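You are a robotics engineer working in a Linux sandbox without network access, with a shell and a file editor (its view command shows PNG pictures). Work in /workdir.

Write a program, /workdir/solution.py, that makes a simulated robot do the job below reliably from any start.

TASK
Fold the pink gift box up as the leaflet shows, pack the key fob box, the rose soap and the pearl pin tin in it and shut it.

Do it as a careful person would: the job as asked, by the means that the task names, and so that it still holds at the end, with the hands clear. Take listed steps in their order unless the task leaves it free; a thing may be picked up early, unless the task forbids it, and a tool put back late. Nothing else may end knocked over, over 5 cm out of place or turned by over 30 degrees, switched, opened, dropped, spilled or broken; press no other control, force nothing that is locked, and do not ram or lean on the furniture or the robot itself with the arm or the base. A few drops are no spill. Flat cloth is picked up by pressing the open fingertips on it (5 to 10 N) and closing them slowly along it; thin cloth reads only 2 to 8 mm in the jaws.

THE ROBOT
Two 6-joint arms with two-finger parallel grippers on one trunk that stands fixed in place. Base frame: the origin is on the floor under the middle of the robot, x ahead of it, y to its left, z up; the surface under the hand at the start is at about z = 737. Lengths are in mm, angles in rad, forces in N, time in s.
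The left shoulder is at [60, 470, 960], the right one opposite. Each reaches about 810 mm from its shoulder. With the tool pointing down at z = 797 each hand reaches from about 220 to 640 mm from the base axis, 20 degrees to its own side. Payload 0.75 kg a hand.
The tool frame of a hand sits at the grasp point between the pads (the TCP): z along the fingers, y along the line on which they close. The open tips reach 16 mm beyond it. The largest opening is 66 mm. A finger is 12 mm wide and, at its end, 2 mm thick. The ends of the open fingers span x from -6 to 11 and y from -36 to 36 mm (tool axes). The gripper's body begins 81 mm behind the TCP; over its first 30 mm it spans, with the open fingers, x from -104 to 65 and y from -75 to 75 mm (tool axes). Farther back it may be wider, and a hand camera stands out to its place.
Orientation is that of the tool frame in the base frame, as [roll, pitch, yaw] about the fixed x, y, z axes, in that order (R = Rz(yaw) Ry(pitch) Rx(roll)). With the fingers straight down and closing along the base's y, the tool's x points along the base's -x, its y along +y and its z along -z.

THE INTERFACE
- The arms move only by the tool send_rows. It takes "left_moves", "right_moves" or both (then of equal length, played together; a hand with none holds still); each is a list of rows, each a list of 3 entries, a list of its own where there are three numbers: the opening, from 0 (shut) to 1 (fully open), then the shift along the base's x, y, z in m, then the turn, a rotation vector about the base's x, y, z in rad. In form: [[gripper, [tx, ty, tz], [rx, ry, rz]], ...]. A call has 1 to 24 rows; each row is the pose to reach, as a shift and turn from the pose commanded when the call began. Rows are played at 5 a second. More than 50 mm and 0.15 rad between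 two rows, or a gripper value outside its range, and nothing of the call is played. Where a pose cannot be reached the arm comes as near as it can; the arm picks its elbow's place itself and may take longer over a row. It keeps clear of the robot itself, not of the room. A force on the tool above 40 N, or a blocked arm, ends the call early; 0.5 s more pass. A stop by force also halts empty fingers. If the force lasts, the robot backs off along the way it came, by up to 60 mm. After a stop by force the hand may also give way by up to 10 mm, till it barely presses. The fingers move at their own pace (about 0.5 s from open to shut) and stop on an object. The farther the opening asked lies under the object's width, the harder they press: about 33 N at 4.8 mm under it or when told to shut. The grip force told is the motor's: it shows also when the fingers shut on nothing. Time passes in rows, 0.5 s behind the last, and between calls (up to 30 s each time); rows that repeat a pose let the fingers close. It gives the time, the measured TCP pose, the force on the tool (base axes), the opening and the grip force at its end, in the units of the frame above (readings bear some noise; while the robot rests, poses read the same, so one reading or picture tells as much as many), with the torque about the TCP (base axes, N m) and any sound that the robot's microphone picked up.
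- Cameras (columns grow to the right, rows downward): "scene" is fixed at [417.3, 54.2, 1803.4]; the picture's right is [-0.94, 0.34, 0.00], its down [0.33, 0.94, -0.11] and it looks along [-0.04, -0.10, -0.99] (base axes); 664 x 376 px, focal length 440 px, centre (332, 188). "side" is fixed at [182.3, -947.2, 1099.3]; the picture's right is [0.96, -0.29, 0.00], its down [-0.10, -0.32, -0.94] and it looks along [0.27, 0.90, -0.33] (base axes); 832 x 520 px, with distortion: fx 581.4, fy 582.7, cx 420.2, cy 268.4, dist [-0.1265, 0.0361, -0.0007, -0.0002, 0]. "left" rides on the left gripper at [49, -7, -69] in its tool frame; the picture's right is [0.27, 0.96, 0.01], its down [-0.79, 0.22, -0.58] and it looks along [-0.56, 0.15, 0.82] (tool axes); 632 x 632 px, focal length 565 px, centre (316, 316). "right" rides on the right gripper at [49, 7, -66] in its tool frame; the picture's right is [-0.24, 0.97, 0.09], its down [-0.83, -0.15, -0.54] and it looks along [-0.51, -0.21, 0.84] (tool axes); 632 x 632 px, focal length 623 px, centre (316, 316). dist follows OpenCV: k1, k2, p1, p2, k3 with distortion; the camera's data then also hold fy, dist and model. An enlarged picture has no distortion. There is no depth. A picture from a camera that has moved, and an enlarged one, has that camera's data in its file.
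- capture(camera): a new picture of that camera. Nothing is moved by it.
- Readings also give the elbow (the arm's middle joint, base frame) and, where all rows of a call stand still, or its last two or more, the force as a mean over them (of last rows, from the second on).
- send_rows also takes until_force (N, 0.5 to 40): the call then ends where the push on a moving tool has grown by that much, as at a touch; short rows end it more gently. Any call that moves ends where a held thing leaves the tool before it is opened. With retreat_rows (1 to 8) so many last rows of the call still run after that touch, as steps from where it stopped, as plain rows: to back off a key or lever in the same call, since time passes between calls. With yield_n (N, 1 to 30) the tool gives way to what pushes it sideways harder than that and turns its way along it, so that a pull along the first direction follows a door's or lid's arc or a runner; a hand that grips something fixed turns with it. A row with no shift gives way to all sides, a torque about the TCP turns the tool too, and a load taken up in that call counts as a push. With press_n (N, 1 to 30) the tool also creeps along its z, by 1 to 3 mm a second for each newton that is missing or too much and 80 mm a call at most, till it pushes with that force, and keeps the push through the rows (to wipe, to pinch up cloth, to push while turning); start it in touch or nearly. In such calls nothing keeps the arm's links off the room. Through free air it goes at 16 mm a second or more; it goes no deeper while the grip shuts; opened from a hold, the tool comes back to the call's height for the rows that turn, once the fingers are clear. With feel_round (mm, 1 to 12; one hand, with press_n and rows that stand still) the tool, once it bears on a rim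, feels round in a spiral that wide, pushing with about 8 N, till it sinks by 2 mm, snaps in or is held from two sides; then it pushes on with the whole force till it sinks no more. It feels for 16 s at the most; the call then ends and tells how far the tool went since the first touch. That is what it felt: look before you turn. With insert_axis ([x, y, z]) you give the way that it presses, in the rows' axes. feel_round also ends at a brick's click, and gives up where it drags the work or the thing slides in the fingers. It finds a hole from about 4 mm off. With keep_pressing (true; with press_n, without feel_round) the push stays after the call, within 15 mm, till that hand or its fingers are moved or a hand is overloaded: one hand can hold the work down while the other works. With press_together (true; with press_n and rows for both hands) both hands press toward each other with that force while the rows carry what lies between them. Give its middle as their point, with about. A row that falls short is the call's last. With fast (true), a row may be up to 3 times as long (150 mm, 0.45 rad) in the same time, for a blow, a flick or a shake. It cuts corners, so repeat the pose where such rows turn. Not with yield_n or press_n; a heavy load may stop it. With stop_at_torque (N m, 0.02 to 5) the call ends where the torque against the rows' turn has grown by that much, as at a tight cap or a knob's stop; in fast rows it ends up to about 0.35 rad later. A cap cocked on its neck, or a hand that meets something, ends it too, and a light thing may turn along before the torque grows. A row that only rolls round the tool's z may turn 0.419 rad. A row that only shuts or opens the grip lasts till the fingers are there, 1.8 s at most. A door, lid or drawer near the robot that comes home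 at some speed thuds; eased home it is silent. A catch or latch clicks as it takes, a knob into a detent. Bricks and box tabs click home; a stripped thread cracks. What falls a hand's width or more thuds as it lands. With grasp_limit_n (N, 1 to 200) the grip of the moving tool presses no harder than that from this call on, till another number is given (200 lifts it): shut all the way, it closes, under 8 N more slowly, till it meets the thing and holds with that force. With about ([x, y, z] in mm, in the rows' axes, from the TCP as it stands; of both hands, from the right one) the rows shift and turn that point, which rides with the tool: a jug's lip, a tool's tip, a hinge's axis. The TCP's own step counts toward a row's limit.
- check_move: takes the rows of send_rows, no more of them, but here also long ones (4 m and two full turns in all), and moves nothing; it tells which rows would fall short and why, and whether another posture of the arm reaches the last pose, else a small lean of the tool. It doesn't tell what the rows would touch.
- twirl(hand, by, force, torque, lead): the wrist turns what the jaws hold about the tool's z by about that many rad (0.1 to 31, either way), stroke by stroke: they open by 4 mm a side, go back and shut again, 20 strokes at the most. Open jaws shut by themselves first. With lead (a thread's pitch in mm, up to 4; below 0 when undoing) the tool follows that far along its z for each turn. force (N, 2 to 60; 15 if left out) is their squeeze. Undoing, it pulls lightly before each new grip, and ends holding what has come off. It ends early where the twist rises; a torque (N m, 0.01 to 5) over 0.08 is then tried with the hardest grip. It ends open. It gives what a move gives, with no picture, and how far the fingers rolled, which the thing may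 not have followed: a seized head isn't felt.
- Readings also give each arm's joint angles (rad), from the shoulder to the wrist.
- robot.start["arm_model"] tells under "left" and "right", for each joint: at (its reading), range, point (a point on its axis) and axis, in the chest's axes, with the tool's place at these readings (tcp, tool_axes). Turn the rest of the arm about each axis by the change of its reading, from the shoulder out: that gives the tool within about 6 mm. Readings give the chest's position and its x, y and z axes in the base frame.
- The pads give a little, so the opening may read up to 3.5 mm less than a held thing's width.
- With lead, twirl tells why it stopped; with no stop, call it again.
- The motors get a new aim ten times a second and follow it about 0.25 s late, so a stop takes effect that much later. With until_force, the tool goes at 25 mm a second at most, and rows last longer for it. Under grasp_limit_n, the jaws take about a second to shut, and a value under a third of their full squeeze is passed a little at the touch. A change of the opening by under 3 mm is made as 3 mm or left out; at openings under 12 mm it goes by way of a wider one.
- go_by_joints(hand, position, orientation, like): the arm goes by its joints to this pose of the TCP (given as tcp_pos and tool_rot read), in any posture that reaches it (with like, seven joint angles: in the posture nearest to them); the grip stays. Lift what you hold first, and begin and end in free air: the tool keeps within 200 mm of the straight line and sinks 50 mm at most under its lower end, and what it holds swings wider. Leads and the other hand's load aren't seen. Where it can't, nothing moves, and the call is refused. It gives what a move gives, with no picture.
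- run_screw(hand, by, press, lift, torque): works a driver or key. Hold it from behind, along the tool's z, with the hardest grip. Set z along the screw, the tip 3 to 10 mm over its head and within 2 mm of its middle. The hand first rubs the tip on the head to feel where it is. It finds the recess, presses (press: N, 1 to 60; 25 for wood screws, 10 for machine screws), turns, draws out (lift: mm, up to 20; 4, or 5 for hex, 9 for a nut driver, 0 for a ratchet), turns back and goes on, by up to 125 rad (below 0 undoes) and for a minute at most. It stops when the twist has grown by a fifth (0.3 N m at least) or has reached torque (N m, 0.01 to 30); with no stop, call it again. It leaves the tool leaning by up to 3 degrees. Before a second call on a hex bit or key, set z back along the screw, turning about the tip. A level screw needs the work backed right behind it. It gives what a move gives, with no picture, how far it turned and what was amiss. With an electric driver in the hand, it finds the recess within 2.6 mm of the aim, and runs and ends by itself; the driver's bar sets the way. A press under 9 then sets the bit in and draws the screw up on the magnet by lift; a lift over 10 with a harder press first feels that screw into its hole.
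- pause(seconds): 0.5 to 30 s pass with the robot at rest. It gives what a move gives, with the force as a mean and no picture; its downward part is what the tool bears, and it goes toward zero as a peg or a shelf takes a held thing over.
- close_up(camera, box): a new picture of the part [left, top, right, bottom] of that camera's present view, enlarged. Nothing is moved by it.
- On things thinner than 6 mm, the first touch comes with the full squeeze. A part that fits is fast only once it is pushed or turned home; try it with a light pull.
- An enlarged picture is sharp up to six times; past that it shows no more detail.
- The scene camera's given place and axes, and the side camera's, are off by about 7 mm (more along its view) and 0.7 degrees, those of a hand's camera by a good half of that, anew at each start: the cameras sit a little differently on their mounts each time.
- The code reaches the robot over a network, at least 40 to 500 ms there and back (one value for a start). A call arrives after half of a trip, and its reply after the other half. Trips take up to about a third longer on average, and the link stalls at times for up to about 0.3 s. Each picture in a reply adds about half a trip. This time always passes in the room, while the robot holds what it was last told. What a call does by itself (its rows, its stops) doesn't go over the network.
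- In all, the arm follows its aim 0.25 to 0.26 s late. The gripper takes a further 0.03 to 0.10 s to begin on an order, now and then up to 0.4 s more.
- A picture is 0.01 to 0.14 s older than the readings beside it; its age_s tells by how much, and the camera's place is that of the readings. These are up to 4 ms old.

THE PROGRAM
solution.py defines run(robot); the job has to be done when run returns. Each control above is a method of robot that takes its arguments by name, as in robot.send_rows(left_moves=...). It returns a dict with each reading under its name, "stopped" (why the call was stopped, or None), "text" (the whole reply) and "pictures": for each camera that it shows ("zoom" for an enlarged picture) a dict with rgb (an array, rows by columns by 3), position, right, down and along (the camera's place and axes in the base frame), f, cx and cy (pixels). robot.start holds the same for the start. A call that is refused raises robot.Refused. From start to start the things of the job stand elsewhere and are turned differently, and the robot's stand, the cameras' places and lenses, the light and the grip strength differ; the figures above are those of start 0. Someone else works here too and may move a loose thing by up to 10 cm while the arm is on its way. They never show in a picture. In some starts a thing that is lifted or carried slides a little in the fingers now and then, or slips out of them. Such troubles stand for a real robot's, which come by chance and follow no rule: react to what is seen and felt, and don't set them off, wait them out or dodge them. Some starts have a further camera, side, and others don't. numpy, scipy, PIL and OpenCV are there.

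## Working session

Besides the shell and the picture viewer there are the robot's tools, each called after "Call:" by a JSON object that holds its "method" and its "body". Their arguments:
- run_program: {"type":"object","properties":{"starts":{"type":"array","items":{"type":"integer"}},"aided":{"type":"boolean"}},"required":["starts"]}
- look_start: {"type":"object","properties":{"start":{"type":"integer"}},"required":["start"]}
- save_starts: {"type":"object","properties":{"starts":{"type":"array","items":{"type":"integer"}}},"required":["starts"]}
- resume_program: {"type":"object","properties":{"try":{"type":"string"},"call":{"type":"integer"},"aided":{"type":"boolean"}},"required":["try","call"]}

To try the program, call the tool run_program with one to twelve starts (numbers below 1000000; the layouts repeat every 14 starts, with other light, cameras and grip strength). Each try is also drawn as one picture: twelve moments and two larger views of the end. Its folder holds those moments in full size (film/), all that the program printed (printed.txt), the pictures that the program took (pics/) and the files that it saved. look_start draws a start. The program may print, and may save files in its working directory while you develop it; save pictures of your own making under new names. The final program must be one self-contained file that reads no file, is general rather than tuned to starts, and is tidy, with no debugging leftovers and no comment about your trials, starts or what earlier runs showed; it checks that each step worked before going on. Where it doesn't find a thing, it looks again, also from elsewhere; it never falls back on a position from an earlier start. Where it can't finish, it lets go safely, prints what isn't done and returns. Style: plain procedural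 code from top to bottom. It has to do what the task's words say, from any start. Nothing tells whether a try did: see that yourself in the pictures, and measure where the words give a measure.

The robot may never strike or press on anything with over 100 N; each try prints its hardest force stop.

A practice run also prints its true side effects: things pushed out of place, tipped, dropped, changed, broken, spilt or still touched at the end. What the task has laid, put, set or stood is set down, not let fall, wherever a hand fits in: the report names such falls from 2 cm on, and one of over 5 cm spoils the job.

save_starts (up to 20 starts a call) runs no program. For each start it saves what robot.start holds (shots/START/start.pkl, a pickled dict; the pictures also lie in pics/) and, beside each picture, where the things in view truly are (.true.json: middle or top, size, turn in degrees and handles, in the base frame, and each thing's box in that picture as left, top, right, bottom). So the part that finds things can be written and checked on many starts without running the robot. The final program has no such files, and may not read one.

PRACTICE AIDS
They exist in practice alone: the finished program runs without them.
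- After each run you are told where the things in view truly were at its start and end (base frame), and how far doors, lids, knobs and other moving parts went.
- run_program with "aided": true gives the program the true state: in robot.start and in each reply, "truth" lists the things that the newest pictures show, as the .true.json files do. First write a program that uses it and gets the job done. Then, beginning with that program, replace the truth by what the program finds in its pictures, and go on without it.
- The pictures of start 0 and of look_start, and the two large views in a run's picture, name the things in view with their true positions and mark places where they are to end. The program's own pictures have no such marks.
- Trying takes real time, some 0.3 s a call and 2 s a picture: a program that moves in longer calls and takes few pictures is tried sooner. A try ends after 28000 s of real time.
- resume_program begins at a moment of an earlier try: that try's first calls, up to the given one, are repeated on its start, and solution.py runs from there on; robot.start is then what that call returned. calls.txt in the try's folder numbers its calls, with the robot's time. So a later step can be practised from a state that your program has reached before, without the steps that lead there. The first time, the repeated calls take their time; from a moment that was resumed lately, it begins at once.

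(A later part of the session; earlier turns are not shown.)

Call:
{"method": "run_program", "body": {"starts": [49,50,51,52,53,54,55]}}

```text
start 49: the program ran to its end; ended at 1186 s after 448 calls; force stops 0; side effects: none; picture: runs/094_start49/film.png
truly, at the start (base frame, mm): pink gift box middle [326.0, -194.0, 737.0], turned 157.0 degrees; key fob box middle [377.0, 89.0, 746.0], turned 172.0 degrees; pink gift box inside top [325.0, -196.0, 738.0], turned 157.0 degrees; rose soap middle [537.0, -26.0, 745.0], turned 16.0 degrees; pearl pin tin middle [529.0, -186.0, 745.0], turned 82.0 degrees; pink gift box left side middle [430.0, -238.0, 737.0], turned to -0.0 degrees (shut 90.0, open 0.0); pink gift box back wall middle [283.0, -294.0, 737.0], turned to -0.0 degrees (shut 90.0, open 0.0); pink gift box inner wall middle [391.0, -40.0, 737.0], turned to -0.0 degrees (shut 90.0, open 0.0); pink gift box front wall middle [368.0, -94.0, 737.0], turned to -0.0 degrees (shut 90.0, open 0.0); pink gift box left back ear middle [387.0, -337.0, 737.0], turned to 0.0 degrees (shut 90.0, open 0.0); pink gift box wall top middle [380.0, -67.0, 737.0], turned to -0.0 degrees (shut 90.0, open 0.0); pink gift box left front ear middle [472.0, -139.0, 737.0], turned to -0.0 degrees (shut 90.0, open 0.0); pink gift box right front ear middle [264.0, -51.0, 737.0], turned to -0.0 degrees (shut 90.0, open 0.0); pink gift box right side middle [222.0, -150.0, 737.0], turned to -0.0 degrees (shut 90.0, open 0.0); pink gift box right back ear middle [180.0, -249.0, 737.0], turned to 0.0 degrees (shut 90.0, open 0.0); pink gift box lid middle [243.0, -388.0, 737.0], turned to 0.0 degrees (shut 90.0, open 0.0)
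truly, at the end (base frame, mm): pink gift box middle [326.0, -194.0, 737.0], turned 157.0 degrees; key fob box middle [376.0, 182.0, 746.0], turned 158.0 degrees; pink gift box inside top [325.0, -196.0, 738.0], turned 157.0 degrees; rose soap middle [537.0, -26.0, 745.0], turned 16.0 degrees; pearl pin tin middle [561.0, -211.0, 745.0], turned 71.0 degrees; box leaflet middle [521.0, -542.0, 868.0], turned -131.0 degrees; pink gift box lid flap middle [204.0, -479.0, 737.0], turned to 0.0 degrees (shut 90.0, open 0.0); folded pink t-shirt middle [466.0, 775.0, 766.0], turned 143.0 degrees; pink gift box left lid wing middle [336.0, -432.0, 737.0], turned to 0.0 degrees (shut 90.0, open 0.0); folded green t-shirt middle [467.0, 767.0, 745.0], turned 140.0 degrees; pink gift box lid middle [243.0, -388.0, 737.0], turned to 0.0 degrees (shut 90.0, open 0.0); pink gift box left back ear middle [387.0, -337.0, 737.0], turned to 0.0 degrees (shut 90.0, open 0.0); pink gift box right lid wing middle [147.0, -351.0, 737.0], turned to 0.0 degrees (shut 90.0, open 0.0)
truly, parts that move: pink gift box left side turns from 90 (shut) to 0 (open) degrees: -0 at the start, -0 to -0 on the way, -0 at the end; pink gift box back wall turns from 90 (shut) to 0 (open) degrees: -0 at the start, -0 to -0 on the way, -0 at the end; pink gift box inner wall turns from 90 (shut) to 0 (open) degrees: -0 at the start, -0 to -0 on the way, -0 at the end; pink gift box front wall turns from 90 (shut) to 0 (open) degrees: -0 at the start, -0 to -0 on the way, -0 at the end; pink gift box left back ear turns from 90 (shut) to 0 (open) degrees: 0 at the start, 0 to 0 on the way, 0 at the end; pink gift box wall top turns from 90 (shut) to 0 (open) degrees: -0 at the start, -0 to -0 on the way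, -0 at the end; pink gift box left front ear turns from 90 (shut) to 0 (open) degrees: -0 at the start, -0 to -0 on the way, -0 at the end; pink gift box right front ear turns from 90 (shut) to 0 (open) degrees: -0 at the start, -0 to -0 on the way, -0 at the end
Could not bring the box within reach: the gifts are still in the way
Could not bring the box within reach: the gifts are still in the way
Could not bring the box within reach: the gifts are still in the way
Could not bring the box within reach: the gifts are still in the way
Not done: bring the box within reach; lift the sides; square the sides; fold the ears in; lock the front wall; crease the back wall, the wings and the flap; pack the key fob box; pack the rose soap; pack the pearl pin tin; shut the lid

start 50: the program ran to its end; ended at 1117 s after 549 calls; force stops 0; side effects: none; picture: runs/094_start50/film.png
truly, at the start (base frame, mm): pink gift box middle [423.0, -93.0, 734.0], turned -143.0 degrees; key fob box middle [589.0, 160.0, 742.0], turned 51.0 degrees; pink gift box inside top [424.0, -95.0, 735.0], turned -143.0 degrees; rose soap middle [327.0, 167.0, 743.0], turned 11.0 degrees; pearl pin tin middle [529.0, 56.0, 741.0], turned -84.0 degrees; pink gift box inner wall middle [323.0, 41.0, 734.0], turned to -0.0 degrees (shut 90.0, open 0.0); pink gift box wall top middle [340.0, 17.0, 734.0], turned to -0.0 degrees (shut 90.0, open 0.0); pink gift box left front ear middle [449.0, 60.0, 734.0], turned to -0.0 degrees (shut 90.0, open 0.0); pink gift box front wall middle [358.0, -7.0, 734.0], turned to -0.0 degrees (shut 90.0, open 0.0); pink gift box right front ear middle [268.0, -75.0, 734.0], turned to -0.0 degrees (shut 90.0, open 0.0); pink gift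 box right side middle [332.0, -161.0, 734.0], turned to 0.0 degrees (shut 90.0, open 0.0); pink gift box left side middle [514.0, -26.0, 734.0], turned to -0.0 degrees (shut 90.0, open 0.0); pink gift box right back ear middle [397.0, -247.0, 734.0], turned to 0.0 degrees (shut 90.0, open 0.0); pink gift box back wall middle [488.0, -180.0, 734.0], turned to -0.0 degrees (shut 90.0, open 0.0); pink gift box left back ear middle [578.0, -112.0, 734.0], turned to 0.0 degrees (shut 90.0, open 0.0)
truly, at the end (base frame, mm): pink gift box middle [358.0, 8.0, 734.0], turned -179.0 degrees; key fob box middle [392.0, 2.0, 745.0], turned 92.0 degrees; pink gift box inside top [358.0, 6.0, 735.0], turned -179.0 degrees; rose soap middle [321.0, 31.0, 746.0], turned 1.0 degrees; pearl pin tin middle [326.0, -24.0, 744.0], turned -133.0 degrees; grey plug middle [406.0, -715.0, 738.0], turned 0.0 degrees
truly, parts that move: pink gift box inner wall turns from 90 (shut) to 0 (open) degrees: -0 at the start, -0 to 132.9 on the way, 104 at the end; pink gift box wall top turns from 90 (shut) to 0 (open) degrees: -0 at the start, -0.1 to 79.5 on the way, 75 at the end; pink gift box left front ear turns from 90 (shut) to 0 (open) degrees: -0 at the start, -64 to 155.9 on the way, 89.6 at the end; pink gift box front wall turns from 90 (shut) to 0 (open) degrees: -0 at the start, -0.5 to 90.6 on the way, 89.7 at the end; pink gift box right front ear turns from 90 (shut) to 0 (open) degrees: -0 at the start, -43.9 to 157.6 on the way, 89.6 at the end; pink gift box right side turns from 90 (shut) to 0 (open) degrees: 0 at the start, 0 to 153.4 on the way, 89.4 at the end; pink gift box left side turns from 90 (shut) to 0 (open) degrees: -0 at the start, -0 to 160.2 on the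 way, 89.4 at the end; pink gift box right back ear turns from 90 (shut) to 0 (open) degrees: 0 at the start, -43.3 to 159.1 on the way, 89.8 at the end
The box is folded, packed and shut.

start 51: the program ran to its end; ended at 1033 s after 531 calls; force stops 1, the hardest at 40 N; side effects: none; picture: runs/094_start51/film.png
truly, at the start (base frame, mm): pink gift box middle [404.0, -90.0, 733.0], turned 17.0 degrees; key fob box middle [476.0, 358.0, 741.0], turned -176.0 degrees; pink gift box inside top [404.0, -88.0, 735.0], turned 17.0 degrees; rose soap middle [387.0, 352.0, 742.0], turned -89.0 degrees; pearl pin tin middle [265.0, 401.0, 741.0], turned 35.0 degrees; pink gift box back wall middle [372.0, 13.0, 733.0], turned to -0.0 degrees (shut 90.0, open 0.0); pink gift box left side middle [296.0, -124.0, 733.0], turned to -0.0 degrees (shut 90.0, open 0.0); pink gift box left back ear middle [264.0, -21.0, 733.0], turned to 0.0 degrees (shut 90.0, open 0.0); pink gift box front wall middle [437.0, -193.0, 733.0], turned to -0.0 degrees (shut 90.0, open 0.0); pink gift box lid middle [341.0, 112.0, 733.0], turned to 0.0 degrees (shut 90.0, open 0.0); pink gift box right side middle [512.0, -56.0, 733.0], turned to -0.0 degrees (shut 90.0, open 0.0); pink gift box right back ear middle [480.0, 47.0, 733.0], turned to 0.0 degrees (shut 90.0, open 0.0); pink gift box left front ear middle [329.0, -226.0, 733.0], turned to -0.0 degrees (shut 90.0, open 0.0); pink gift box left lid wing middle [242.0, 84.0, 733.0], turned to 0.0 degrees (shut 90.0, open 0.0); pink gift box lid flap middle [311.0, 205.0, 733.0], turned to 0.0 degrees (shut 90.0, open 0.0); pink gift box right lid wing middle [438.0, 146.0, 733.0], turned to 0.0 degrees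 (shut 90.0, open 0.0)
truly, at the end (base frame, mm): pink gift box middle [352.0, -12.0, 733.0], turned -5.0 degrees; key fob box middle [385.0, -5.0, 744.0], turned 86.0 degrees; pink gift box inside top [352.0, -10.0, 735.0], turned -5.0 degrees; rose soap middle [303.0, -30.0, 745.0], turned 176.0 degrees; pearl pin tin middle [321.0, 34.0, 744.0], turned -39.0 degrees; grey plug middle [340.0, -465.0, 738.0], turned 1.0 degrees
truly, parts that move: pink gift box back wall turns from 90 (shut) to 0 (open) degrees: -0 at the start, -3.4 to 90.5 on the way, 86.7 at the end; pink gift box left side turns from 90 (shut) to 0 (open) degrees: -0 at the start, -0 to 157.5 on the way, 88.6 at the end; pink gift box left back ear turns from 90 (shut) to 0 (open) degrees: 0 at the start, -56.2 to 154.8 on the way, 89.3 at the end; pink gift box front wall turns from 90 (shut) to 0 (open) degrees: -0 at the start, -5.5 to 90.6 on the way, 89.6 at the end; pink gift box lid turns from 90 (shut) to 0 (open) degrees: 0 at the start, -7.4 to 82.5 on the way, 81.9 at the end; pink gift box right side turns from 90 (shut) to 0 (open) degrees: -0 at the start, -0 to 157.1 on the way, 89.1 at the end; pink gift box right back ear turns from 90 (shut) to 0 (open) degrees: 0 at the start, -54.7 to 157.3 on the way, 89.4 at the end; pink gift box left front ear turns from 90 (shut) to 0 (open) degrees: -0 at the start, -56.4 to 152.6 on the way, 89.7 at the end
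Could not shut the lid: stopped in row 3 (right hand): the force on the tool passed its limit at 40 N (the readings are from after the stop); the commanded pose is now the measured one
Could not shut the lid: the box does not look as it should
Could not shut the lid: the box does not look as it should
Could not shut the lid: the box does not look as it should
Not done: shut the lid

start 52: the program ran to its end; ended at 1068 s after 498 calls; force stops 0; side effects: none; picture: runs/094_start52/film.png
truly, at the start (base frame, mm): pink gift box middle [401.0, -68.0, 739.0], turned 150.0 degrees; key fob box middle [507.0, 230.0, 747.0], turned -21.0 degrees; pink gift box inside top [400.0, -70.0, 740.0], turned 150.0 degrees; rose soap middle [295.0, 312.0, 747.0], turned 125.0 degrees; pearl pin tin middle [400.0, 308.0, 746.0], turned 67.0 degrees; pink gift box right side middle [303.0, -12.0, 739.0], turned to -0.0 degrees (shut 90.0, open 0.0); pink gift box right back ear middle [250.0, -105.0, 739.0], turned to 0.0 degrees (shut 90.0, open 0.0); pink gift box right front ear middle [357.0, 81.0, 739.0], turned to -0.0 degrees (shut 90.0, open 0.0); pink gift box back wall middle [347.0, -162.0, 739.0], turned to -0.0 degrees (shut 90.0, open 0.0); pink gift box front wall middle [455.0, 26.0, 739.0], turned to -0.0 degrees (shut 90.0, open 0.0); pink gift box wall top middle [470.0, 51.0, 739.0], turned to -0.0 degrees (shut 90.0, open 0.0); pink gift box right lid wing middle [206.0, -204.0, 739.0], turned to 0.0 degrees (shut 90.0, open 0.0); pink gift box inner wall middle [485.0, 77.0, 739.0], turned to -0.0 degrees (shut 90.0, open 0.0); pink gift box lid middle [296.0, -252.0, 739.0], turned to 0.0 degrees (shut 90.0, open 0.0);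 pink gift box left side middle [499.0, -125.0, 739.0], turned to -0.0 degrees (shut 90.0, open 0.0); pink gift box left back ear middle [446.0, -218.0, 739.0], turned to 0.0 degrees (shut 90.0, open 0.0)
truly, at the end (base frame, mm): pink gift box middle [354.0, 17.0, 739.0], turned -179.0 degrees; key fob box middle [390.0, 18.0, 750.0], turned -89.0 degrees; pink gift box inside top [354.0, 15.0, 740.0], turned -179.0 degrees; rose soap middle [318.0, 41.0, 750.0], turned -180.0 degrees; pearl pin tin middle [322.0, -23.0, 749.0], turned 78.0 degrees; grey plug middle [221.0, -563.0, 743.0], turned -6.0 degrees
truly, parts that move: pink gift box right side turns from 90 (shut) to 0 (open) degrees: -0 at the start, -0 to 158.5 on the way, 89.5 at the end; pink gift box right back ear turns from 90 (shut) to 0 (open) degrees: 0 at the start, -60.9 to 155.1 on the way, 89.6 at the end; pink gift box right front ear turns from 90 (shut) to 0 (open) degrees: -0 at the start, -60.7 to 158.9 on the way, 89.6 at the end; pink gift box back wall turns from 90 (shut) to 0 (open) degrees: -0 at the start, -2.2 to 90.5 on the way, 89.8 at the end; pink gift box front wall turns from 90 (shut) to 0 (open) degrees: -0 at the start, -5.1 to 90.6 on the way, 89.6 at the end; pink gift box wall top turns from 90 (shut) to 0 (open) degrees: -0 at the start, -0.1 to 80.4 on the way, 76.8 at the end; pink gift box right lid wing turns from 90 (shut) to 0 (open) degrees: 0 at the start, 0 to 149 on the way, 88 at the end; pink gift box inner wall turns from 90 (shut) to 0 (open) degrees: -0 at the start, -0 to 135.1 on the way, 102.3 at the end
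The box is folded, packed and shut.

start 53: the program ran to its end; ended at 1274 s after 569 calls; force stops 0; side effects: none; picture: runs/094_start53/film.png
truly, at the start (base frame, mm): pink gift box middle [351.0, -132.0, 734.0], turned -169.0 degrees; key fob box middle [556.0, 201.0, 742.0], turned -82.0 degrees; pink gift box inside top [352.0, -134.0, 736.0], turned -169.0 degrees; rose soap middle [275.0, 159.0, 743.0], turned -108.0 degrees; pearl pin tin middle [547.0, -18.0, 743.0], turned -163.0 degrees; pink gift box inner wall middle [320.0, 33.0, 734.0], turned to -0.0 degrees (shut 90.0, open 0.0); pink gift box left front ear middle [442.0, -5.0, 734.0], turned to -0.0 degrees (shut 90.0, open 0.0); pink gift box wall top middle [325.0, 4.0, 734.0], turned to -0.0 degrees (shut 90.0, open 0.0); pink gift box right side middle [240.0, -153.0, 734.0], turned to -0.0 degrees (shut 90.0, open 0.0); pink gift box front wall middle [331.0, -26.0, 734.0], turned to -0.0 degrees (shut 90.0, open 0.0); pink gift box right front ear middle [220.0, -48.0, 734.0], turned to -0.0 degrees (shut 90.0, open 0.0); pink gift box right back ear middle [261.0, -259.0, 734.0], turned to 0.0 degrees (shut 90.0, open 0.0); pink gift box back wall middle [372.0, -238.0, 734.0], turned to -0.0 degrees (shut 90.0, open 0.0); pink gift box left side middle [462.0, -110.0, 734.0], turned to -0.0 degrees (shut 90.0, open 0.0); pink gift box left back ear middle [483.0, -216.0, 734.0], turned to 0.0 degrees (shut 90.0, open 0.0); pink gift box right lid wing middle [291.0, -362.0, 734.0], turned to 0.0 degrees (shut 90.0, open 0.0)
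truly, at the end (base frame, mm): pink gift box middle [350.0, -10.0, 734.0], turned 179.0 degrees; key fob box middle [384.0, -5.0, 745.0], turned -91.0 degrees; pink gift box inside top [350.0, -12.0, 736.0], turned 179.0 degrees; rose soap middle [312.0, 20.0, 746.0], turned 179.0 degrees; pearl pin tin middle [316.0, -52.0, 746.0], turned -66.0 degrees; grey plug middle [253.0, -655.0, 739.0], turned -7.0 degrees
truly, parts that move: pink gift box inner wall turns from 90 (shut) to 0 (open) degrees: -0 at the start, -0 to 132.3 on the way, 102.8 at the end; pink gift box left front ear turns from 90 (shut) to 0 (open) degrees: -0 at the start, -51 to 158.7 on the way, 89.6 at the end; pink gift box wall top turns from 90 (shut) to 0 (open) degrees: -0 at the start, -0 to 80.2 on the way, 76.2 at the end; pink gift box right side turns from 90 (shut) to 0 (open) degrees: -0 at the start, -0 to 154 on the way, 89.8 at the end; pink gift box front wall turns from 90 (shut) to 0 (open) degrees: -0 at the start, -4.4 to 90.6 on the way, 89.6 at the end; pink gift box right front ear turns from 90 (shut) to 0 (open) degrees: -0 at the start, -46 to 157.1 on the way, 89.6 at the end; pink gift box right back ear turns from 90 (shut) to 0 (open) degrees: 0 at the start, -44.8 to 157.1 on the way, 89.5 at the end; pink gift box back wall turns from 90 (shut) to 0 (open) degrees: -0 at the start, -1.9 to 90.6 on the way, 87.6 at the end
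Could not shut the lid: the lid does not swing over the tray
The box is folded, packed and shut.

start 54: the program ran to its end; ended at 1300 s after 554 calls; force stops 1, the hardest at 60 N; side effects: none; picture: runs/094_start54/film.png
truly, at the start (base frame, mm): pink gift box middle [404.0, -80.0, 742.0], turned -169.0 degrees; key fob box middle [408.0, 305.0, 751.0], turned -142.0 degrees; pink gift box inside top [404.0, -82.0, 744.0], turned -169.0 degrees; rose soap middle [515.0, 251.0, 750.0], turned 94.0 degrees; pearl pin tin middle [687.0, 258.0, 750.0], turned 76.0 degrees; pink gift box inner wall middle [371.0, 84.0, 742.0], turned to -0.0 degrees (shut 90.0, open 0.0); pink gift box right side middle [293.0, -103.0, 742.0], turned to 0.0 degrees (shut 90.0, open 0.0); pink gift box wall top middle [377.0, 55.0, 742.0], turned to -0.0 degrees (shut 90.0, open 0.0); pink gift box right front ear middle [272.0, 3.0, 742.0], turned to -0.0 degrees (shut 90.0, open 0.0); pink gift box right back ear middle [314.0, -208.0, 742.0], turned to 0.0 degrees (shut 90.0, open 0.0); pink gift box left front ear middle [493.0, 47.0, 742.0], turned to -0.0 degrees (shut 90.0, open 0.0); pink gift box front wall middle [382.0, 26.0, 742.0], turned to -0.0 degrees (shut 90.0, open 0.0); pink gift box back wall middle [425.0, -187.0, 742.0], turned to -0.0 degrees (shut 90.0, open 0.0); pink gift box right lid wing middle [346.0, -311.0, 742.0], turned to 0.0 degrees (shut 90.0, open 0.0); pink gift box left side middle [515.0, -58.0, 742.0], turned to -0.0 degrees (shut 90.0, open 0.0); pink gift box lid middle [445.0, -288.0, 742.0], turned to 0.0 degrees (shut 90.0, open 0.0)
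truly, at the end (base frame, mm): pink gift box middle [371.0, 17.0, 742.0], turned -179.0 degrees; key fob box middle [405.0, 14.0, 754.0], turned -89.0 degrees; pink gift box inside top [371.0, 15.0, 744.0], turned -179.0 degrees; rose soap middle [334.0, 42.0, 753.0], turned -179.0 degrees; pearl pin tin middle [340.0, -18.0, 753.0], turned 7.0 degrees
truly, parts that move: pink gift box inner wall turns from 90 (shut) to 0 (open) degrees: -0 at the start, -0 to 132.1 on the way, 105.5 at the end; pink gift box right side turns from 90 (shut) to 0 (open) degrees: 0 at the start, 0 to 151.7 on the way, 89.4 at the end; pink gift box wall top turns from 90 (shut) to 0 (open) degrees: -0 at the start, -0.1 to 80.1 on the way, 73.5 at the end; pink gift box right front ear turns from 90 (shut) to 0 (open) degrees: -0 at the start, -36.5 to 157.9 on the way, 89.6 at the end; pink gift box right back ear turns from 90 (shut) to 0 (open) degrees: 0 at the start, -36.8 to 158.1 on the way, 89.8 at the end; pink gift box left front ear turns from 90 (shut) to 0 (open) degrees: -0 at the start, -60.5 to 153.7 on the way, 89.6 at the end; pink gift box front wall turns from 90 (shut) to 0 (open) degrees: -0 at the start, -1.3 to 90.6 on the way, 89.7 at the end; pink gift box back wall turns from 90 (shut) to 0 (open) degrees: -0 at the start, -3.9 to 90.5 on the way, 87.7 at the end
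Could not lift the sides: a pose is out of reach
Withdrawing the right hand: a pose is out of reach
Could not lift the sides: stopped in row 4 (right hand): the force on the tool passed its limit at 60 N (the readings are from after the stop); the commanded pose is now the measured one
The box is folded, packed and shut.

start 55: the program ran to its end; ended at 1130 s after 506 calls; force stops 0; side effects: none; picture: runs/094_start55/film.png
truly, at the start (base frame, mm): pink gift box middle [465.0, -59.0, 737.0], turned -176.0 degrees; key fob box middle [577.0, 200.0, 745.0], turned 102.0 degrees; pink gift box inside top [466.0, -60.0, 738.0], turned -176.0 degrees; rose soap middle [476.0, 221.0, 745.0], turned 178.0 degrees; pearl pin tin middle [267.0, 47.0, 745.0], turned -42.0 degrees; pink gift box right front ear middle [346.0, 42.0, 737.0], turned to -0.0 degrees (shut 90.0, open 0.0); pink gift box right side middle [353.0, -66.0, 737.0], turned to -0.0 degrees (shut 90.0, open 0.0); pink gift box right back ear middle [359.0, -173.0, 737.0], turned to 0.0 degrees (shut 90.0, open 0.0); pink gift box inner wall middle [455.0, 109.0, 737.0], turned to -0.0 degrees (shut 90.0, open 0.0); pink gift box wall top middle [457.0, 79.0, 737.0], turned to -0.0 degrees (shut 90.0, open 0.0); pink gift box front wall middle [459.0, 49.0, 737.0], turned to -0.0 degrees (shut 90.0, open 0.0); pink gift box back wall middle [472.0, -167.0, 737.0], turned to -0.0 degrees (shut 90.0, open 0.0); pink gift box right lid wing middle [377.0, -279.0, 737.0], turned to 0.0 degrees (shut 90.0, open 0.0); pink gift box lid middle [479.0, -270.0, 737.0], turned to 0.0 degrees (shut 90.0, open 0.0); pink gift box left front ear middle [572.0, 56.0, 737.0], turned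 to -0.0 degrees (shut 90.0, open 0.0); pink gift box left side middle [578.0, -52.0, 737.0], turned to -0.0 degrees (shut 90.0, open 0.0)
truly, at the end (base frame, mm): pink gift box middle [348.0, 16.0, 737.0], turned -179.0 degrees; key fob box middle [380.0, 23.0, 748.0], turned 91.0 degrees; pink gift box inside top [348.0, 14.0, 738.0], turned -179.0 degrees; rose soap middle [310.0, 40.0, 748.0], turned -179.0 degrees; pearl pin tin middle [317.0, -15.0, 748.0], turned -23.0 degrees; grey plug middle [384.0, -682.0, 741.0], turned 6.0 degrees
truly, parts that move: pink gift box right front ear turns from 90 (shut) to 0 (open) degrees: -0 at the start, -55.3 to 159.4 on the way, 89.6 at the end; pink gift box right side turns from 90 (shut) to 0 (open) degrees: -0 at the start, -0 to 157.1 on the way, 89.3 at the end; pink gift box right back ear turns from 90 (shut) to 0 (open) degrees: 0 at the start, -55.6 to 154.4 on the way, 89.4 at the end; pink gift box inner wall turns from 90 (shut) to 0 (open) degrees: -0 at the start, -0 to 133.7 on the way, 102.3 at the end; pink gift box wall top turns from 90 (shut) to 0 (open) degrees: -0 at the start, -0.1 to 80.2 on the way, 76.7 at the end; pink gift box front wall turns from 90 (shut) to 0 (open) degrees: -0 at the start, -1.8 to 90.6 on the way, 89.6 at the end; pink gift box back wall turns from 90 (shut) to 0 (open) degrees: -0 at the start, -2 to 90.5 on the way, 87.6 at the end; pink gift box right lid wing turns from 90 (shut) to 0 (open) degrees: 0 at the start, 0 to 153.2 on the way, 88.2 at the end
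The box is folded, packed and shut.
```

```bash
cd /workdir; ls; ls runs | tail -20; ls runs/094_start49; cat runs/094_start49/printed.txt; wc -l src/*
```

```text
L.py
__pycache__
a1.py
a2.py
a3.py
e.py
ed.py
ends.py
exp
final.py
final_solution.py
first.sh
geo.py
grid.py
last.sh
lastpics.py
lastscene.py
lay.py
log.sh
mk.sh
pics
res.sh
runs
sheet.py
shots
solution.py
src
src_bak_071
src_bak_088
start0
t1.py
t10.py
t11.py
t12.py
t2.py
t3.py
t4.py
t5.py
t6.py
t7.py
t8.py
t9.py
tab.py
util.py
v
089_start28
089_start37
089_start43
090_start28
091_start100006
091_start200009
091_start28
091_start300012
091_start400002
091_start500005
091_start600008
092_start43
093_start43
094_start49
094_start50
094_start51
094_start52
094_start53
094_start54
094_start55
calls.txt
film
film.png
pics
printed.txt
solution.py
Could not bring the box within reach: the gifts are still in the way
Could not bring the box within reach: the gifts are still in the way
Could not bring the box within reach: the gifts are still in the way
Could not bring the box within reach: the gifts are still in the way
Not done: bring the box within reach; lift the sides; square the sides; fold the ears in; lock the front wall; crease the back wall, the wings and the flap; pack the key fob box; pack the rose soap; pack the pearl pin tin; shut the lid
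    51 src/a_head.py
   268 src/b_arm.py
   104 src/c_see.py
   203 src/d_cal.py
   153 src/e_track.py
   403 src/f_fold.py
   133 src/g_lid.py
   100 src/h_gift.py
   283 src/h_pack.py
   133 src/i_shut.py
    64 src/j_run.py
    50 src/kin.py
    75 src/lib0.py
    60 src/vis0.py
   157 src/z_dev.py
  2237 total
```

```bash
cd /workdir; cat src/h_pack.py
```

```text
# ---------------------------------------------------------------- moving the gifts

# For each gift: its place in the box (toward the robot, toward the lid) and how it is turned there.
PLACES = {FOB: (-33, 2, 90), SOAP: (37, -24, 0), TIN: (32, 40, 90)}


def home(name):
    return at(PLACES[name][0] * near_side(), PLACES[name][1])


def list_obstacles(moved):
    """Note the axes and the extent of the box's panels and of the gifts that stay."""
    solids = folded(S['pose'], S['angle'])
    for name in set(GIFTS) - {moved}:
        R, half = turn(Z, S['gifts'][name]['yaw']), np.r_[np.divide(SIZES[name], 2), TALL]
        solids[name] = R, S['gifts'][name]['place'] + np.array([[R @ half, -R @ half]])
    S['bounds'] = {name: (R, (corners @ R).min((0, 1)), (corners @ R).max((0, 1))) for name, (R, corners) in solids.items()}


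def room(tip, R, names=None):
    """How near a hand in this pose comes to the obstacles, or to those named."""
    points = tip + HULL @ R.T
    gaps = []
    for name in names or S['bounds']:
        axes, low, high = S['bounds'][name]
        gaps.append(np.maximum(0, np.maximum(low - points @ axes, points @ axes - high)))
    return np.linalg.norm(gaps, axis=2).min()


def carry_path(h, name, first, stops):
    """Poses that take a gift through stops (x, y, spin), or None where the lid or the arm's reach forbids it.

    The gift stays low, rises only for the tray's walls, and leans only where the arm is stretched."""
    far = np.r_[0, np.cumsum(np.linalg.norm(np.diff(stops, axis=0), axis=1) + 1e-3)]
    path = []
    for d in np.linspace(0, far[-1], 4 + int(far[-1] / 25)):
        x, y, spin = [np.interp(d, far, values) for values in np.transpose(stops)]
        place, R = np.array([max(x, 195 + RADII[name]), y, S['pose'][2] + 36]), turn(Z, spin) @ first
        if S['angle']['front'] > 45 and np.linalg.norm(np.maximum(0, np.abs(in_box(place)[:2]) - 88)) < RADII[name] + 35:
            place[2] += 44
        beyond = np.linalg.norm(place - (WRIST + TIP[2]) * R[:, 2] - SHOULDER[h]) - 580
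        lean = np.clip(beyond / 3.3, 0, min(d, far[-1] - d, 70) / 2)
        place, R = place + 0.6 * lean * Z, turn(cross(heading(h, place), Z), lean) @ R
        if strain(h, place, R) > 1.15 or room(place, R, ['lid', 'flap'] + WINGS) < 22:
            return None
        path.append((place, R))
    return path if np.abs(np.diff([tip_joints(h, *pose) for pose in path], axis=0)).max() < 1.5 else None


def askew(gift, yaw):
    """By how many degrees a gift is turned from this yaw."""
    return 0 if gift['name'] == TIN else (gift['yaw'] - yaw + 90) % 180 - 90


def viewpoint(gift, R):
    """Where the fingertips are while the hand's camera looks at a gift."""
    return np.r_[(gift['place'] + 20 * R[:, 0] - 80 * R[:, 2])[:2], S['pose'][2] + 90]


def grips(gift, place, yaws):
    """Ways (cost, hand, axes, spin) to take a gift and lay it on a place at one of these yaws, the easiest first."""
    start, choices = gift['place'], []
    for h in HANDS:
        for yaw in np.arange(0, 360, 20) if gift['name'] == TIN else gift['yaw'] + np.array([0, 180]):
            for tilt in range(-40, 41, 10):
                first = frame(-Z, turn(Z, yaw) @ X) @ turn(Y, tilt)
                picking = max(strain(h, tip, first) for tip in (start + 5 * Z, start + 45 * Z, viewpoint(gift, first)))
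                if picking > 1.15 or room(start + 4 * Z, first) < 1:
                    continue
                for spin in [(last - yaw) % 360 - back for last in yaws for back in (0, 360)]:
                    last = turn(Z, spin) @ first
                    worst = max(picking, *[strain(h, place + z * Z, last) for z in (5, 80)])
                    rolls = np.degrees([tip_joints(h, start, first)[5], tip_joints(h, place, last)[5]])
                    if worst < 1.15 and abs(spin) < 200 and room(place + 4 * Z, last) > 1:
                        choices.append((2 * worst**2 + abs(tilt) / 60 + np.abs(rolls).max() / 570 + abs(spin) / 900, h, first, spin))
    return sorted(choices, key=lambda c: c[0])


def plan_carry(gift, place, yaws):
    """The hand and the path that take a gift to a place, straight or by a lane beside the lid, or None."""
    list_obstacles(gift['name'])
    straight = gift['place'][:2] + np.outer([0, 0.2, 0.85, 1], (place - gift['place'])[:2])
    lanes = [np.array([straight[0], (x, straight[1, 1]), (x, at(0, y)[1]), straight[3]]) for x in range(470, 600, 25) for y in (70, 20)]
    for _, h, first, spin in grips(gift, place, yaws)[:12]:
        for lane in [straight] + lanes:
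            for share in ([0, 0.2, 0.85, 1], [0, 1, 1, 1], [0, 0, 0, 1]):
                if path := carry_path(h, gift['name'], first, np.c_[lane, spin * np.array(share)]):
                    return h, path
    return None


def still_there(h, gift, slack):
    """The gift as a hand's camera shows it, or None if that is not about where and how it lay."""
    seen = spot_gift(hand_view(h), gift['name'], gift['place'], 30)
    gift_note(seen, gift)  # DEV
    if seen and np.linalg.norm(seen['place'] - gift['place']) < slack and abs(askew(seen, gift['yaw'])) < 15:
        return seen
    return None


def pick(h, gift, R):
    """Look at a gift from above and from close by, and take it if it still lies there. Tells whether the hand holds it."""
    hover(h, viewpoint(gift, R), R, 1, height=0)
    if not (seen := still_there(h, gift, 22)):
        return False
    tip, R = seen['place'] + (4 + 5 * abs(R[2, 0]) + CARD * in_tray(seen['place'])) * Z, turn(Z, askew(seen, gift['yaw'])) @ R
    move(h, to(tip + 28 * Z, R))
    move(h, tip + 23 * Z)
    if not still_there(h, seen, 14):
        return False
    push(h, tip, rest=2)
    if tip_now(h)[2] > tip[2] + 8:
        return False
    push(h, to(grip=0), rest=6, grasp_limit_n=14)
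    tr('held' + G(h), h)  # DEV
    if abs(width(h) - TALL) < 8 and not in_tray(tip):  # it stands on its edge: tip it over, away from the box
        push(h, to(grip=0.5), to(), tip + 30 * Z, tip + 30 * Z + 45 * R[:, 1] * np.sign(R[:, 1] @ (tip - at(0, 0))))
        return False
    return abs(width(h) - SIZES[gift['name']][1]) < 9


def laid(gift, path):
    """The gift as it lies after it is taken along a path."""
    return dict(gift, place=np.r_[path[-1][0][:2], S['pose'][2]], yaw=gift['yaw'] + np.degrees(rvec(path[-1][1] @ path[0][1].T)[2]))


def follow_box(path):
    """Look whether the box is still there. Gives the path, moved along with the box if it is not."""
    before, spots = S['pose'], [in_box(tip) for tip, _ in path]
    look()
    if np.linalg.norm(S['pose'] - before) < 12:
        S['pose'] = before
    return [(at(*spot), turn(Z, S['pose'][3] - before[3]) @ R) for spot, (_, R) in zip(spots, path)]


def carry(gift, h, path):
    """Take a gift along a path and set it down. Tells whether it has stayed in the fingers till then."""
    print('   carry', gift['name'], h, path[0][0][:2].round(), path[-1][0][:2].round(), 'tilt %.0f strain %.2f' % (np.degrees(np.arcsin(path[0][1][2, 0])), max(strain(h, *p) for p in path)))  # DEV
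    if not pick(h, gift, path[0][1]):
        let_go(h, 1, 40)
        park(h)
        return False
    held, S['carrier'] = width(h), h
    move(h, *[to(*pose) for pose in path], speed=120)
    if in_tray(path[-1][0]) and S['clicks']:
        path = follow_box(path)
    place, R = path[-1]
    if width(h) > held - 5:
        gift.update(laid(gift, path))
        move(h, to(place, R), gift['place'] + 32 * Z, speed=80)
    if kept := width(h) > held - 5:
        push(h, gift['place'] + (3 + 5 * abs(R[2, 0]) + CARD * in_tray(place)) * Z, to(force=-2 * Z), speed=30)
    tr('down' + G(h), h)  # DEV
    S['carrier'] = None
    push(h, to(grip=min(1, (held + 9) / OPENING)), to(), to(), place, speed=100, grasp_limit_n=200)
    move(h, *[to(tip + 10 * Z, R) for tip, R in path[::-1]])
    park(h)
    return kept


def free_places(gift, outlines, near):
    """The best places on the bare table, clear of these outlines: near a point, easy to reach and in the open."""
    step, corner, radius = 4, np.array([150, -560]), RADII[gift['name']]
    picture = from_above(scene_view(), corner, (160, 280), step, S['pose'][2])
    red, light = tones(picture, S['table']['scene'])
    blue = cv2.blur(np.float32(tones(picture[..., ::-1], S['table']['scene'][::-1])[0] > 0.15), (15, 15))
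    bare, clear = np.uint8((red < 0.07) & (light > -0.7) & (light < 0.2)), np.ones(red.shape, np.uint8)

    def cells(points):
        return ((points[..., :2] - corner) / step)[..., ::-1].round().astype(np.int32)
    cv2.circle(bare, cells(gift['place']).tolist(), (radius + 12) // step, 1, -1)
    for outline in outlines:
        cv2.fillPoly(clear, [cells(outline)], 0)
    for name in set(GIFTS) - {gift['name']}:
        cv2.circle(clear, cells(S['gifts'][name]['place']).tolist(), (RADII[name] + 8) // step, 0, -1)
    low = 1 - cv2.morphologyEx(np.uint8((light > 0.2) & (red < 0.3)), cv2.MORPH_OPEN, disc(4)) * clear
    gaps = [step * cv2.distanceTransform(mask, cv2.DIST_L2, 5) - radius for mask in (cv2.medianBlur(bare, 3), clear, low | bare)]
    choices = []
    for i, j in 3 * np.argwhere(((gaps[0] > 8) & (gaps[1] > 14))[::3, ::3]):
        place = np.r_[corner + [step * i, step * j], S['pose'][2]]
        reach = min(np.linalg.norm((place - SHOULDER[h])[:2]) for h in HANDS)
        dislike = 3 * max(0, reach - 500) + 6 * max(0, 115 - radius - gaps[2][i, j]) + 150 * blue[i, j]
        if place[0] > 300 and np.linalg.norm(place - gift['place']) > 25:
            choices.append((np.linalg.norm(place[:2] - near[:2]) + dislike, place))
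    places = []
    for _, place in sorted(choices, key=lambda c: c[0]):
        if len(places) < 8 and all(np.linalg.norm(place - p) > 30 for p in places):
            places.append(place)
    return places


def plan_aside(gift, places, suits):
    """The hand and the path that take a gift to the first of these places where it then suits, or None."""
    for place in places:
        if plan := plan_carry(gift, place, gift['yaw'] + np.arange(0, 360, 30)):
            if suits(laid(gift, plan[1])):
                return plan
    return None


def drag_gift(gift, place):
    """Slide a gift some way toward a place by pressing on its top."""
    top, step = gift['place'] + (TALL + 2) * Z, place - gift['place']
    step = step * min(1, 110 / np.linalg.norm(step))
    choices = [(h, frame(-Z, turn(Z, yaw) @ X) @ turn(Y, tilt)) for h in HANDS for yaw in range(0, 360, 20) for tilt in range(-50, 51, 10)]
    h, R = min(choices, key=lambda c: max(strain(c[0], top + d, c[1]) for d in (0, 35 * Z, 70 * Z, step))**2 + abs(c[1][2, 0]) +
               5 * (room(top, c[1]) < 1))
    print('   DRAG', gift['name'], h, top, step, R[2, 0], strain(h, top, R))  # DEV
    hover(h, top, R, 0.25, height=0)
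    move(h, top + 12 * Z)
    push(h, top, to(force=-6 * Z), to(top + step, force=-6 * Z), rest=2)
    push(h, tip_now(h))
    tr('dragged', h)  # DEV
    let_go(h, 0.25)
    park(h)


def set_aside(gift, outlines, suits=bool):
    """Take a gift to a free place that suits, or to where the other hand can take it there.

    One that no hand can grip is drawn nearer by its top. The box lies in the first of the outlines now."""
    free = free_places(gift, outlines, gift['place'])
    require(free, 'there is no room to set the %s aside' % gift['name'])
    plan = plan_aside(gift, free, suits)
    plan = plan or plan_aside(gift, free_places(gift, outlines[:1], (400, 0)), lambda moved: plan_aside(moved, free[:2], suits))
    if plan:
        return carry(gift, *plan)
    drag_gift(gift, free[0])


def clear_room(poses):
    """Set those gifts aside that lie where the blank is to be slid and folded."""
    outlines = [np.float32(at(*BLANK.T, pose=pose)[:, :2]) for pose in poses]

    def depth(name):
        return RADII[name] + max(cv2.pointPolygonTest(outline, S['gifts'][name]['place'][:2].tolist(), True) for outline in outlines)
    for _ in range(8):
        in_the_way = [name for name in GIFTS if depth(name) > 0]
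        if not in_the_way:
            return
        name = min(in_the_way, key=depth)
        set_aside(S['gifts'][name], outlines)
        find_gift(name)
    raise RuntimeError('the gifts are still in the way')


def covered(place):
    """Whether the scene camera sees something that hides the card at a place in the box."""
    view = scene_view([at(0, 0) + 120 * d for d in (X, -X, Y, -Y)])
    points = place + GRID @ [X, Y] / 4 + TALL * Z
    return sample(card_cues(view)[0], project(view, points)).mean() < 0.45


def at_home(gift):
    return np.linalg.norm(gift['place'] - home(gift['name'])) < 12 and abs(askew(gift, S['pose'][3] + PLACES[gift['name']][2])) < 12


def plan_packing(gift):
    return plan_carry(gift, home(gift['name']), S['pose'][3] + PLACES[gift['name']][2] + np.array([0, 180]))


def pack(name):
    """Put a gift at its place in the box, by way of a handier place on the table if need be."""
    set_down = False
    for tries in range(6):
        look()
        if np.linalg.norm((S['pose'] - station(356, 0)) * [1, 0.5, 0, 2]) > 32:
            place_tray()
        for other in GIFTS[:GIFTS.index(name)]:
            S['gifts'][other]['place'] = at(*S['gifts'][other]['packed'])
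        gift = S['gifts'][name]
        if not (set_down and at_home(gift) and covered(home(name))):
            gift = find_gift(name)
        plan = None if set_down and at_home(gift) else plan_packing(gift)
        if in_tray(gift['place']) and (tries > 2 or not plan):
            gift['packed'] = tuple(in_box(gift['place']))
            return
        if plan:
            set_down = carry(gift, *plan)
        else:
            set_aside(gift, [at(*np.transpose(strip(150, -150, 260)))], plan_packing)
    raise RuntimeError('the %s is not in the box' % name)
```

```bash
cd /workdir; cat src/h_gift.py
```

```text
# ---------------------------------------------------------------- finding the gifts

FOB, SOAP, TIN = GIFTS = ('key fob box', 'rose soap', 'pearl pin tin')
SIZES = {FOB: (86, 46), SOAP: (71, 46), TIN: (54, 54)}
RADII = {FOB: 50, SOAP: 43, TIN: 29}
LIKENESS = {FOB: 0.5, SOAP: 0.2, TIN: 0.5}
TALL = 19
GRID = np.dstack(np.mgrid[-64:65:2, -64:65:2])


def tones(picture, table):
    """Redness and lightness of each pixel, next to the green table's."""
    ratio = np.log((picture + 8) / (table + 8)).astype(np.float32)
    return ratio[..., 0] - ratio[..., 1], ratio[..., 1]


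def patch(name, yaw, longer=0, wider=0, x=0, y=0):
    """A gift's shape from above, at 2 mm a pixel, made longer and wider by so much."""
    u, v = np.moveaxis((GRID - [x, y]) @ turn(Z, yaw)[:2, :2], 2, 0)
    length, breadth = np.add(SIZES[name], (longer, wider)) / 2
    inside = (1 - np.hypot(u / length, v / breadth)) * length if name == TIN else np.minimum(length - np.abs(u), breadth - np.abs(v))
    return np.clip(inside / 2 + 0.5, 0, 1).astype(np.float32)


def spot_gift(view, name, middle, reach, taken=()):
    """The best likeness of a gift within reach of a point and away from the taken places, or None.

    At a point above the table, the gift is taken to rest on those that are packed."""
    corner, level, heaped = middle[:2] - reach - 64, middle[2] + 0.6 * TALL, middle[2] > S['pose'][2] + 5
    shown = dict(view, rgb=view['rgb'] * (1 - view['hidden'][..., None]))
    picture = from_above(shown, corner - 0.5, 2 * np.add(reach, (65, 65)), 1, level)
    seen = cv2.erode(np.float32(picture.max(2) > 0), disc(5))
    for gift in S['gifts'].values():
        if gift.get('packed') and not (heaped and gift['name'] == FOB):
            outline = cv2.boxPoints((gift['place'][:2] - corner, np.add(SIZES[gift['name']], 10.0 - 6 * heaped), gift['yaw']))
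            cv2.fillConvexPoly(seen, outline[:, ::-1].round().astype(np.int32), 0)
    seen = seen[::2, ::2]
    red, light = tones(cv2.resize(picture, None, fx=0.5, fy=0.5, interpolation=cv2.INTER_AREA), S['table'][view['camera']])
    rosy, ground = np.clip(3.5 * red - 1.3, 0, 1) * seen, np.clip(1.8 - 12 * red, 0, 1) * seen
    bright = np.clip(6 * light - 0.1, 0, 1) * np.clip(12 * red - 0.4, 0, 1)
    own = seen * (np.clip(-0.7 - 2.5 * light, 0, 1) * (1 - rosy) * (1 - ground) if name == FOB else bright)
    card = from_above(dict(view, rgb=draw_box(view, S['pose'], S['angle'])), corner, red.shape, 2, level)
    card = (card > 0) * np.clip(8 * red - 3, 1 - seen, 1)
    clutter = own + 0.3 * (1 - ground) * (1 - card)

    def mean(image, weights):
        return cv2.matchTemplate(image, weights / weights.sum(), cv2.TM_CCORR)
    choices = []
    for yaw in range(0, 1 if name == TIN else 180, 9):
        score = mean(own - rosy / 2, patch(name, yaw, -4, -4))
        if name == SOAP:  # face up it has rosy ends; face down it is plain, much like the tin
            core, ends = patch(name, yaw, -26, -6), patch(name, yaw, -3, -6) - patch(name, yaw, -15, -6)
            face_up = np.minimum(1.2 * mean(own, core), 1.5 * mean(rosy, ends)) - mean(rosy, core) / 2
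            score = np.maximum(face_up, score - 0.4) if TIN in S['gifts'] else face_up
        score -= mean(clutter, patch(name, yaw, 28, 28) - patch(name, yaw, 14, 14))
        for place in taken:
            cv2.circle(score, ((place[:2] - corner - 64) / 2).astype(int).tolist()[::-1], 18, -1, -1)
        choices.append((score.max(), np.unravel_index(score.argmax(), score.shape), yaw))
    score, (i, j), yaw = max(choices, key=lambda c: c[0])
    if score < LIKENESS[name] * (0.4 if heaped else 0.5 if np.max(reach) > 20 else 1):
        print('   no', name, 'score %.2f' % score)  # DEV
        return None
    card = np.maximum(card, cv2.morphologyEx(np.uint8(red > 0.4), cv2.MORPH_OPEN, disc(9)) * (1 - own))
    shape = (np.clip(16 * red - 1, 0, 1) * (1 - card))[i:i + 65, j:j + 65]
    fit = np.r_[yaw, 0, 0, 0, 0]
    if not heaped:
        fit = settle(lambda v: [2 * (patch(name, *v) - shape) * seen[i:i + 65, j:j + 65]], fit, np.full(5, 12), (3, 1.5))
    place = np.r_[corner + 64 + [2 * i, 2 * j] + fit[3:], middle[2]]
    sized = np.abs(fit[1 + in_tray(place, 65):3] - 2).max() < 14  # one that leans on a wall looks shorter
    return dict(name=name, place=place, yaw=fit[0], sized=sized, score=score, fit=fit)


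def spot_closely(name, place, reach):
    """A gift near a place, as an enlarged picture shows it, or None."""
    return spot_gift(scene_view([place + (71 + reach) * d for d in (X, -X, Y, -Y)]), name, place, reach)


def likenesses(name):
    """Close looks at what may be a gift: where it last was, wherever a picture suggests it, and on top of the packed ones."""
    if name in S['gifts']:
        yield spot_closely(name, S['gifts'][name]['place'], 14)
    taken = [gift['place'] for other, gift in S['gifts'].items() if other != name]
    for view in search_views():
        wrong = []
        while len(wrong) < 3 and (gift := spot_gift(view, name, np.r_[450, 0, S['pose'][2]], (320, 560), taken + wrong)):
            wrong.append(gift['place'])
            yield spot_closely(name, gift['place'], 14) if view['camera'] == 'scene' else gift
    if any(gift.get('packed') for gift in S['gifts'].values()):
        yield spot_closely(name, at(0, 0, 0.6 * TALL), 56)


def find_gift(name):
    """Look for a gift till a close picture bears it out."""
    for gift in likenesses(name):
        if gift and gift['sized']:
            gift_note(gift)  # DEV
            S['gifts'][name] = gift
            return gift
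    raise RuntimeError('the %s is not to be found' % name)
```

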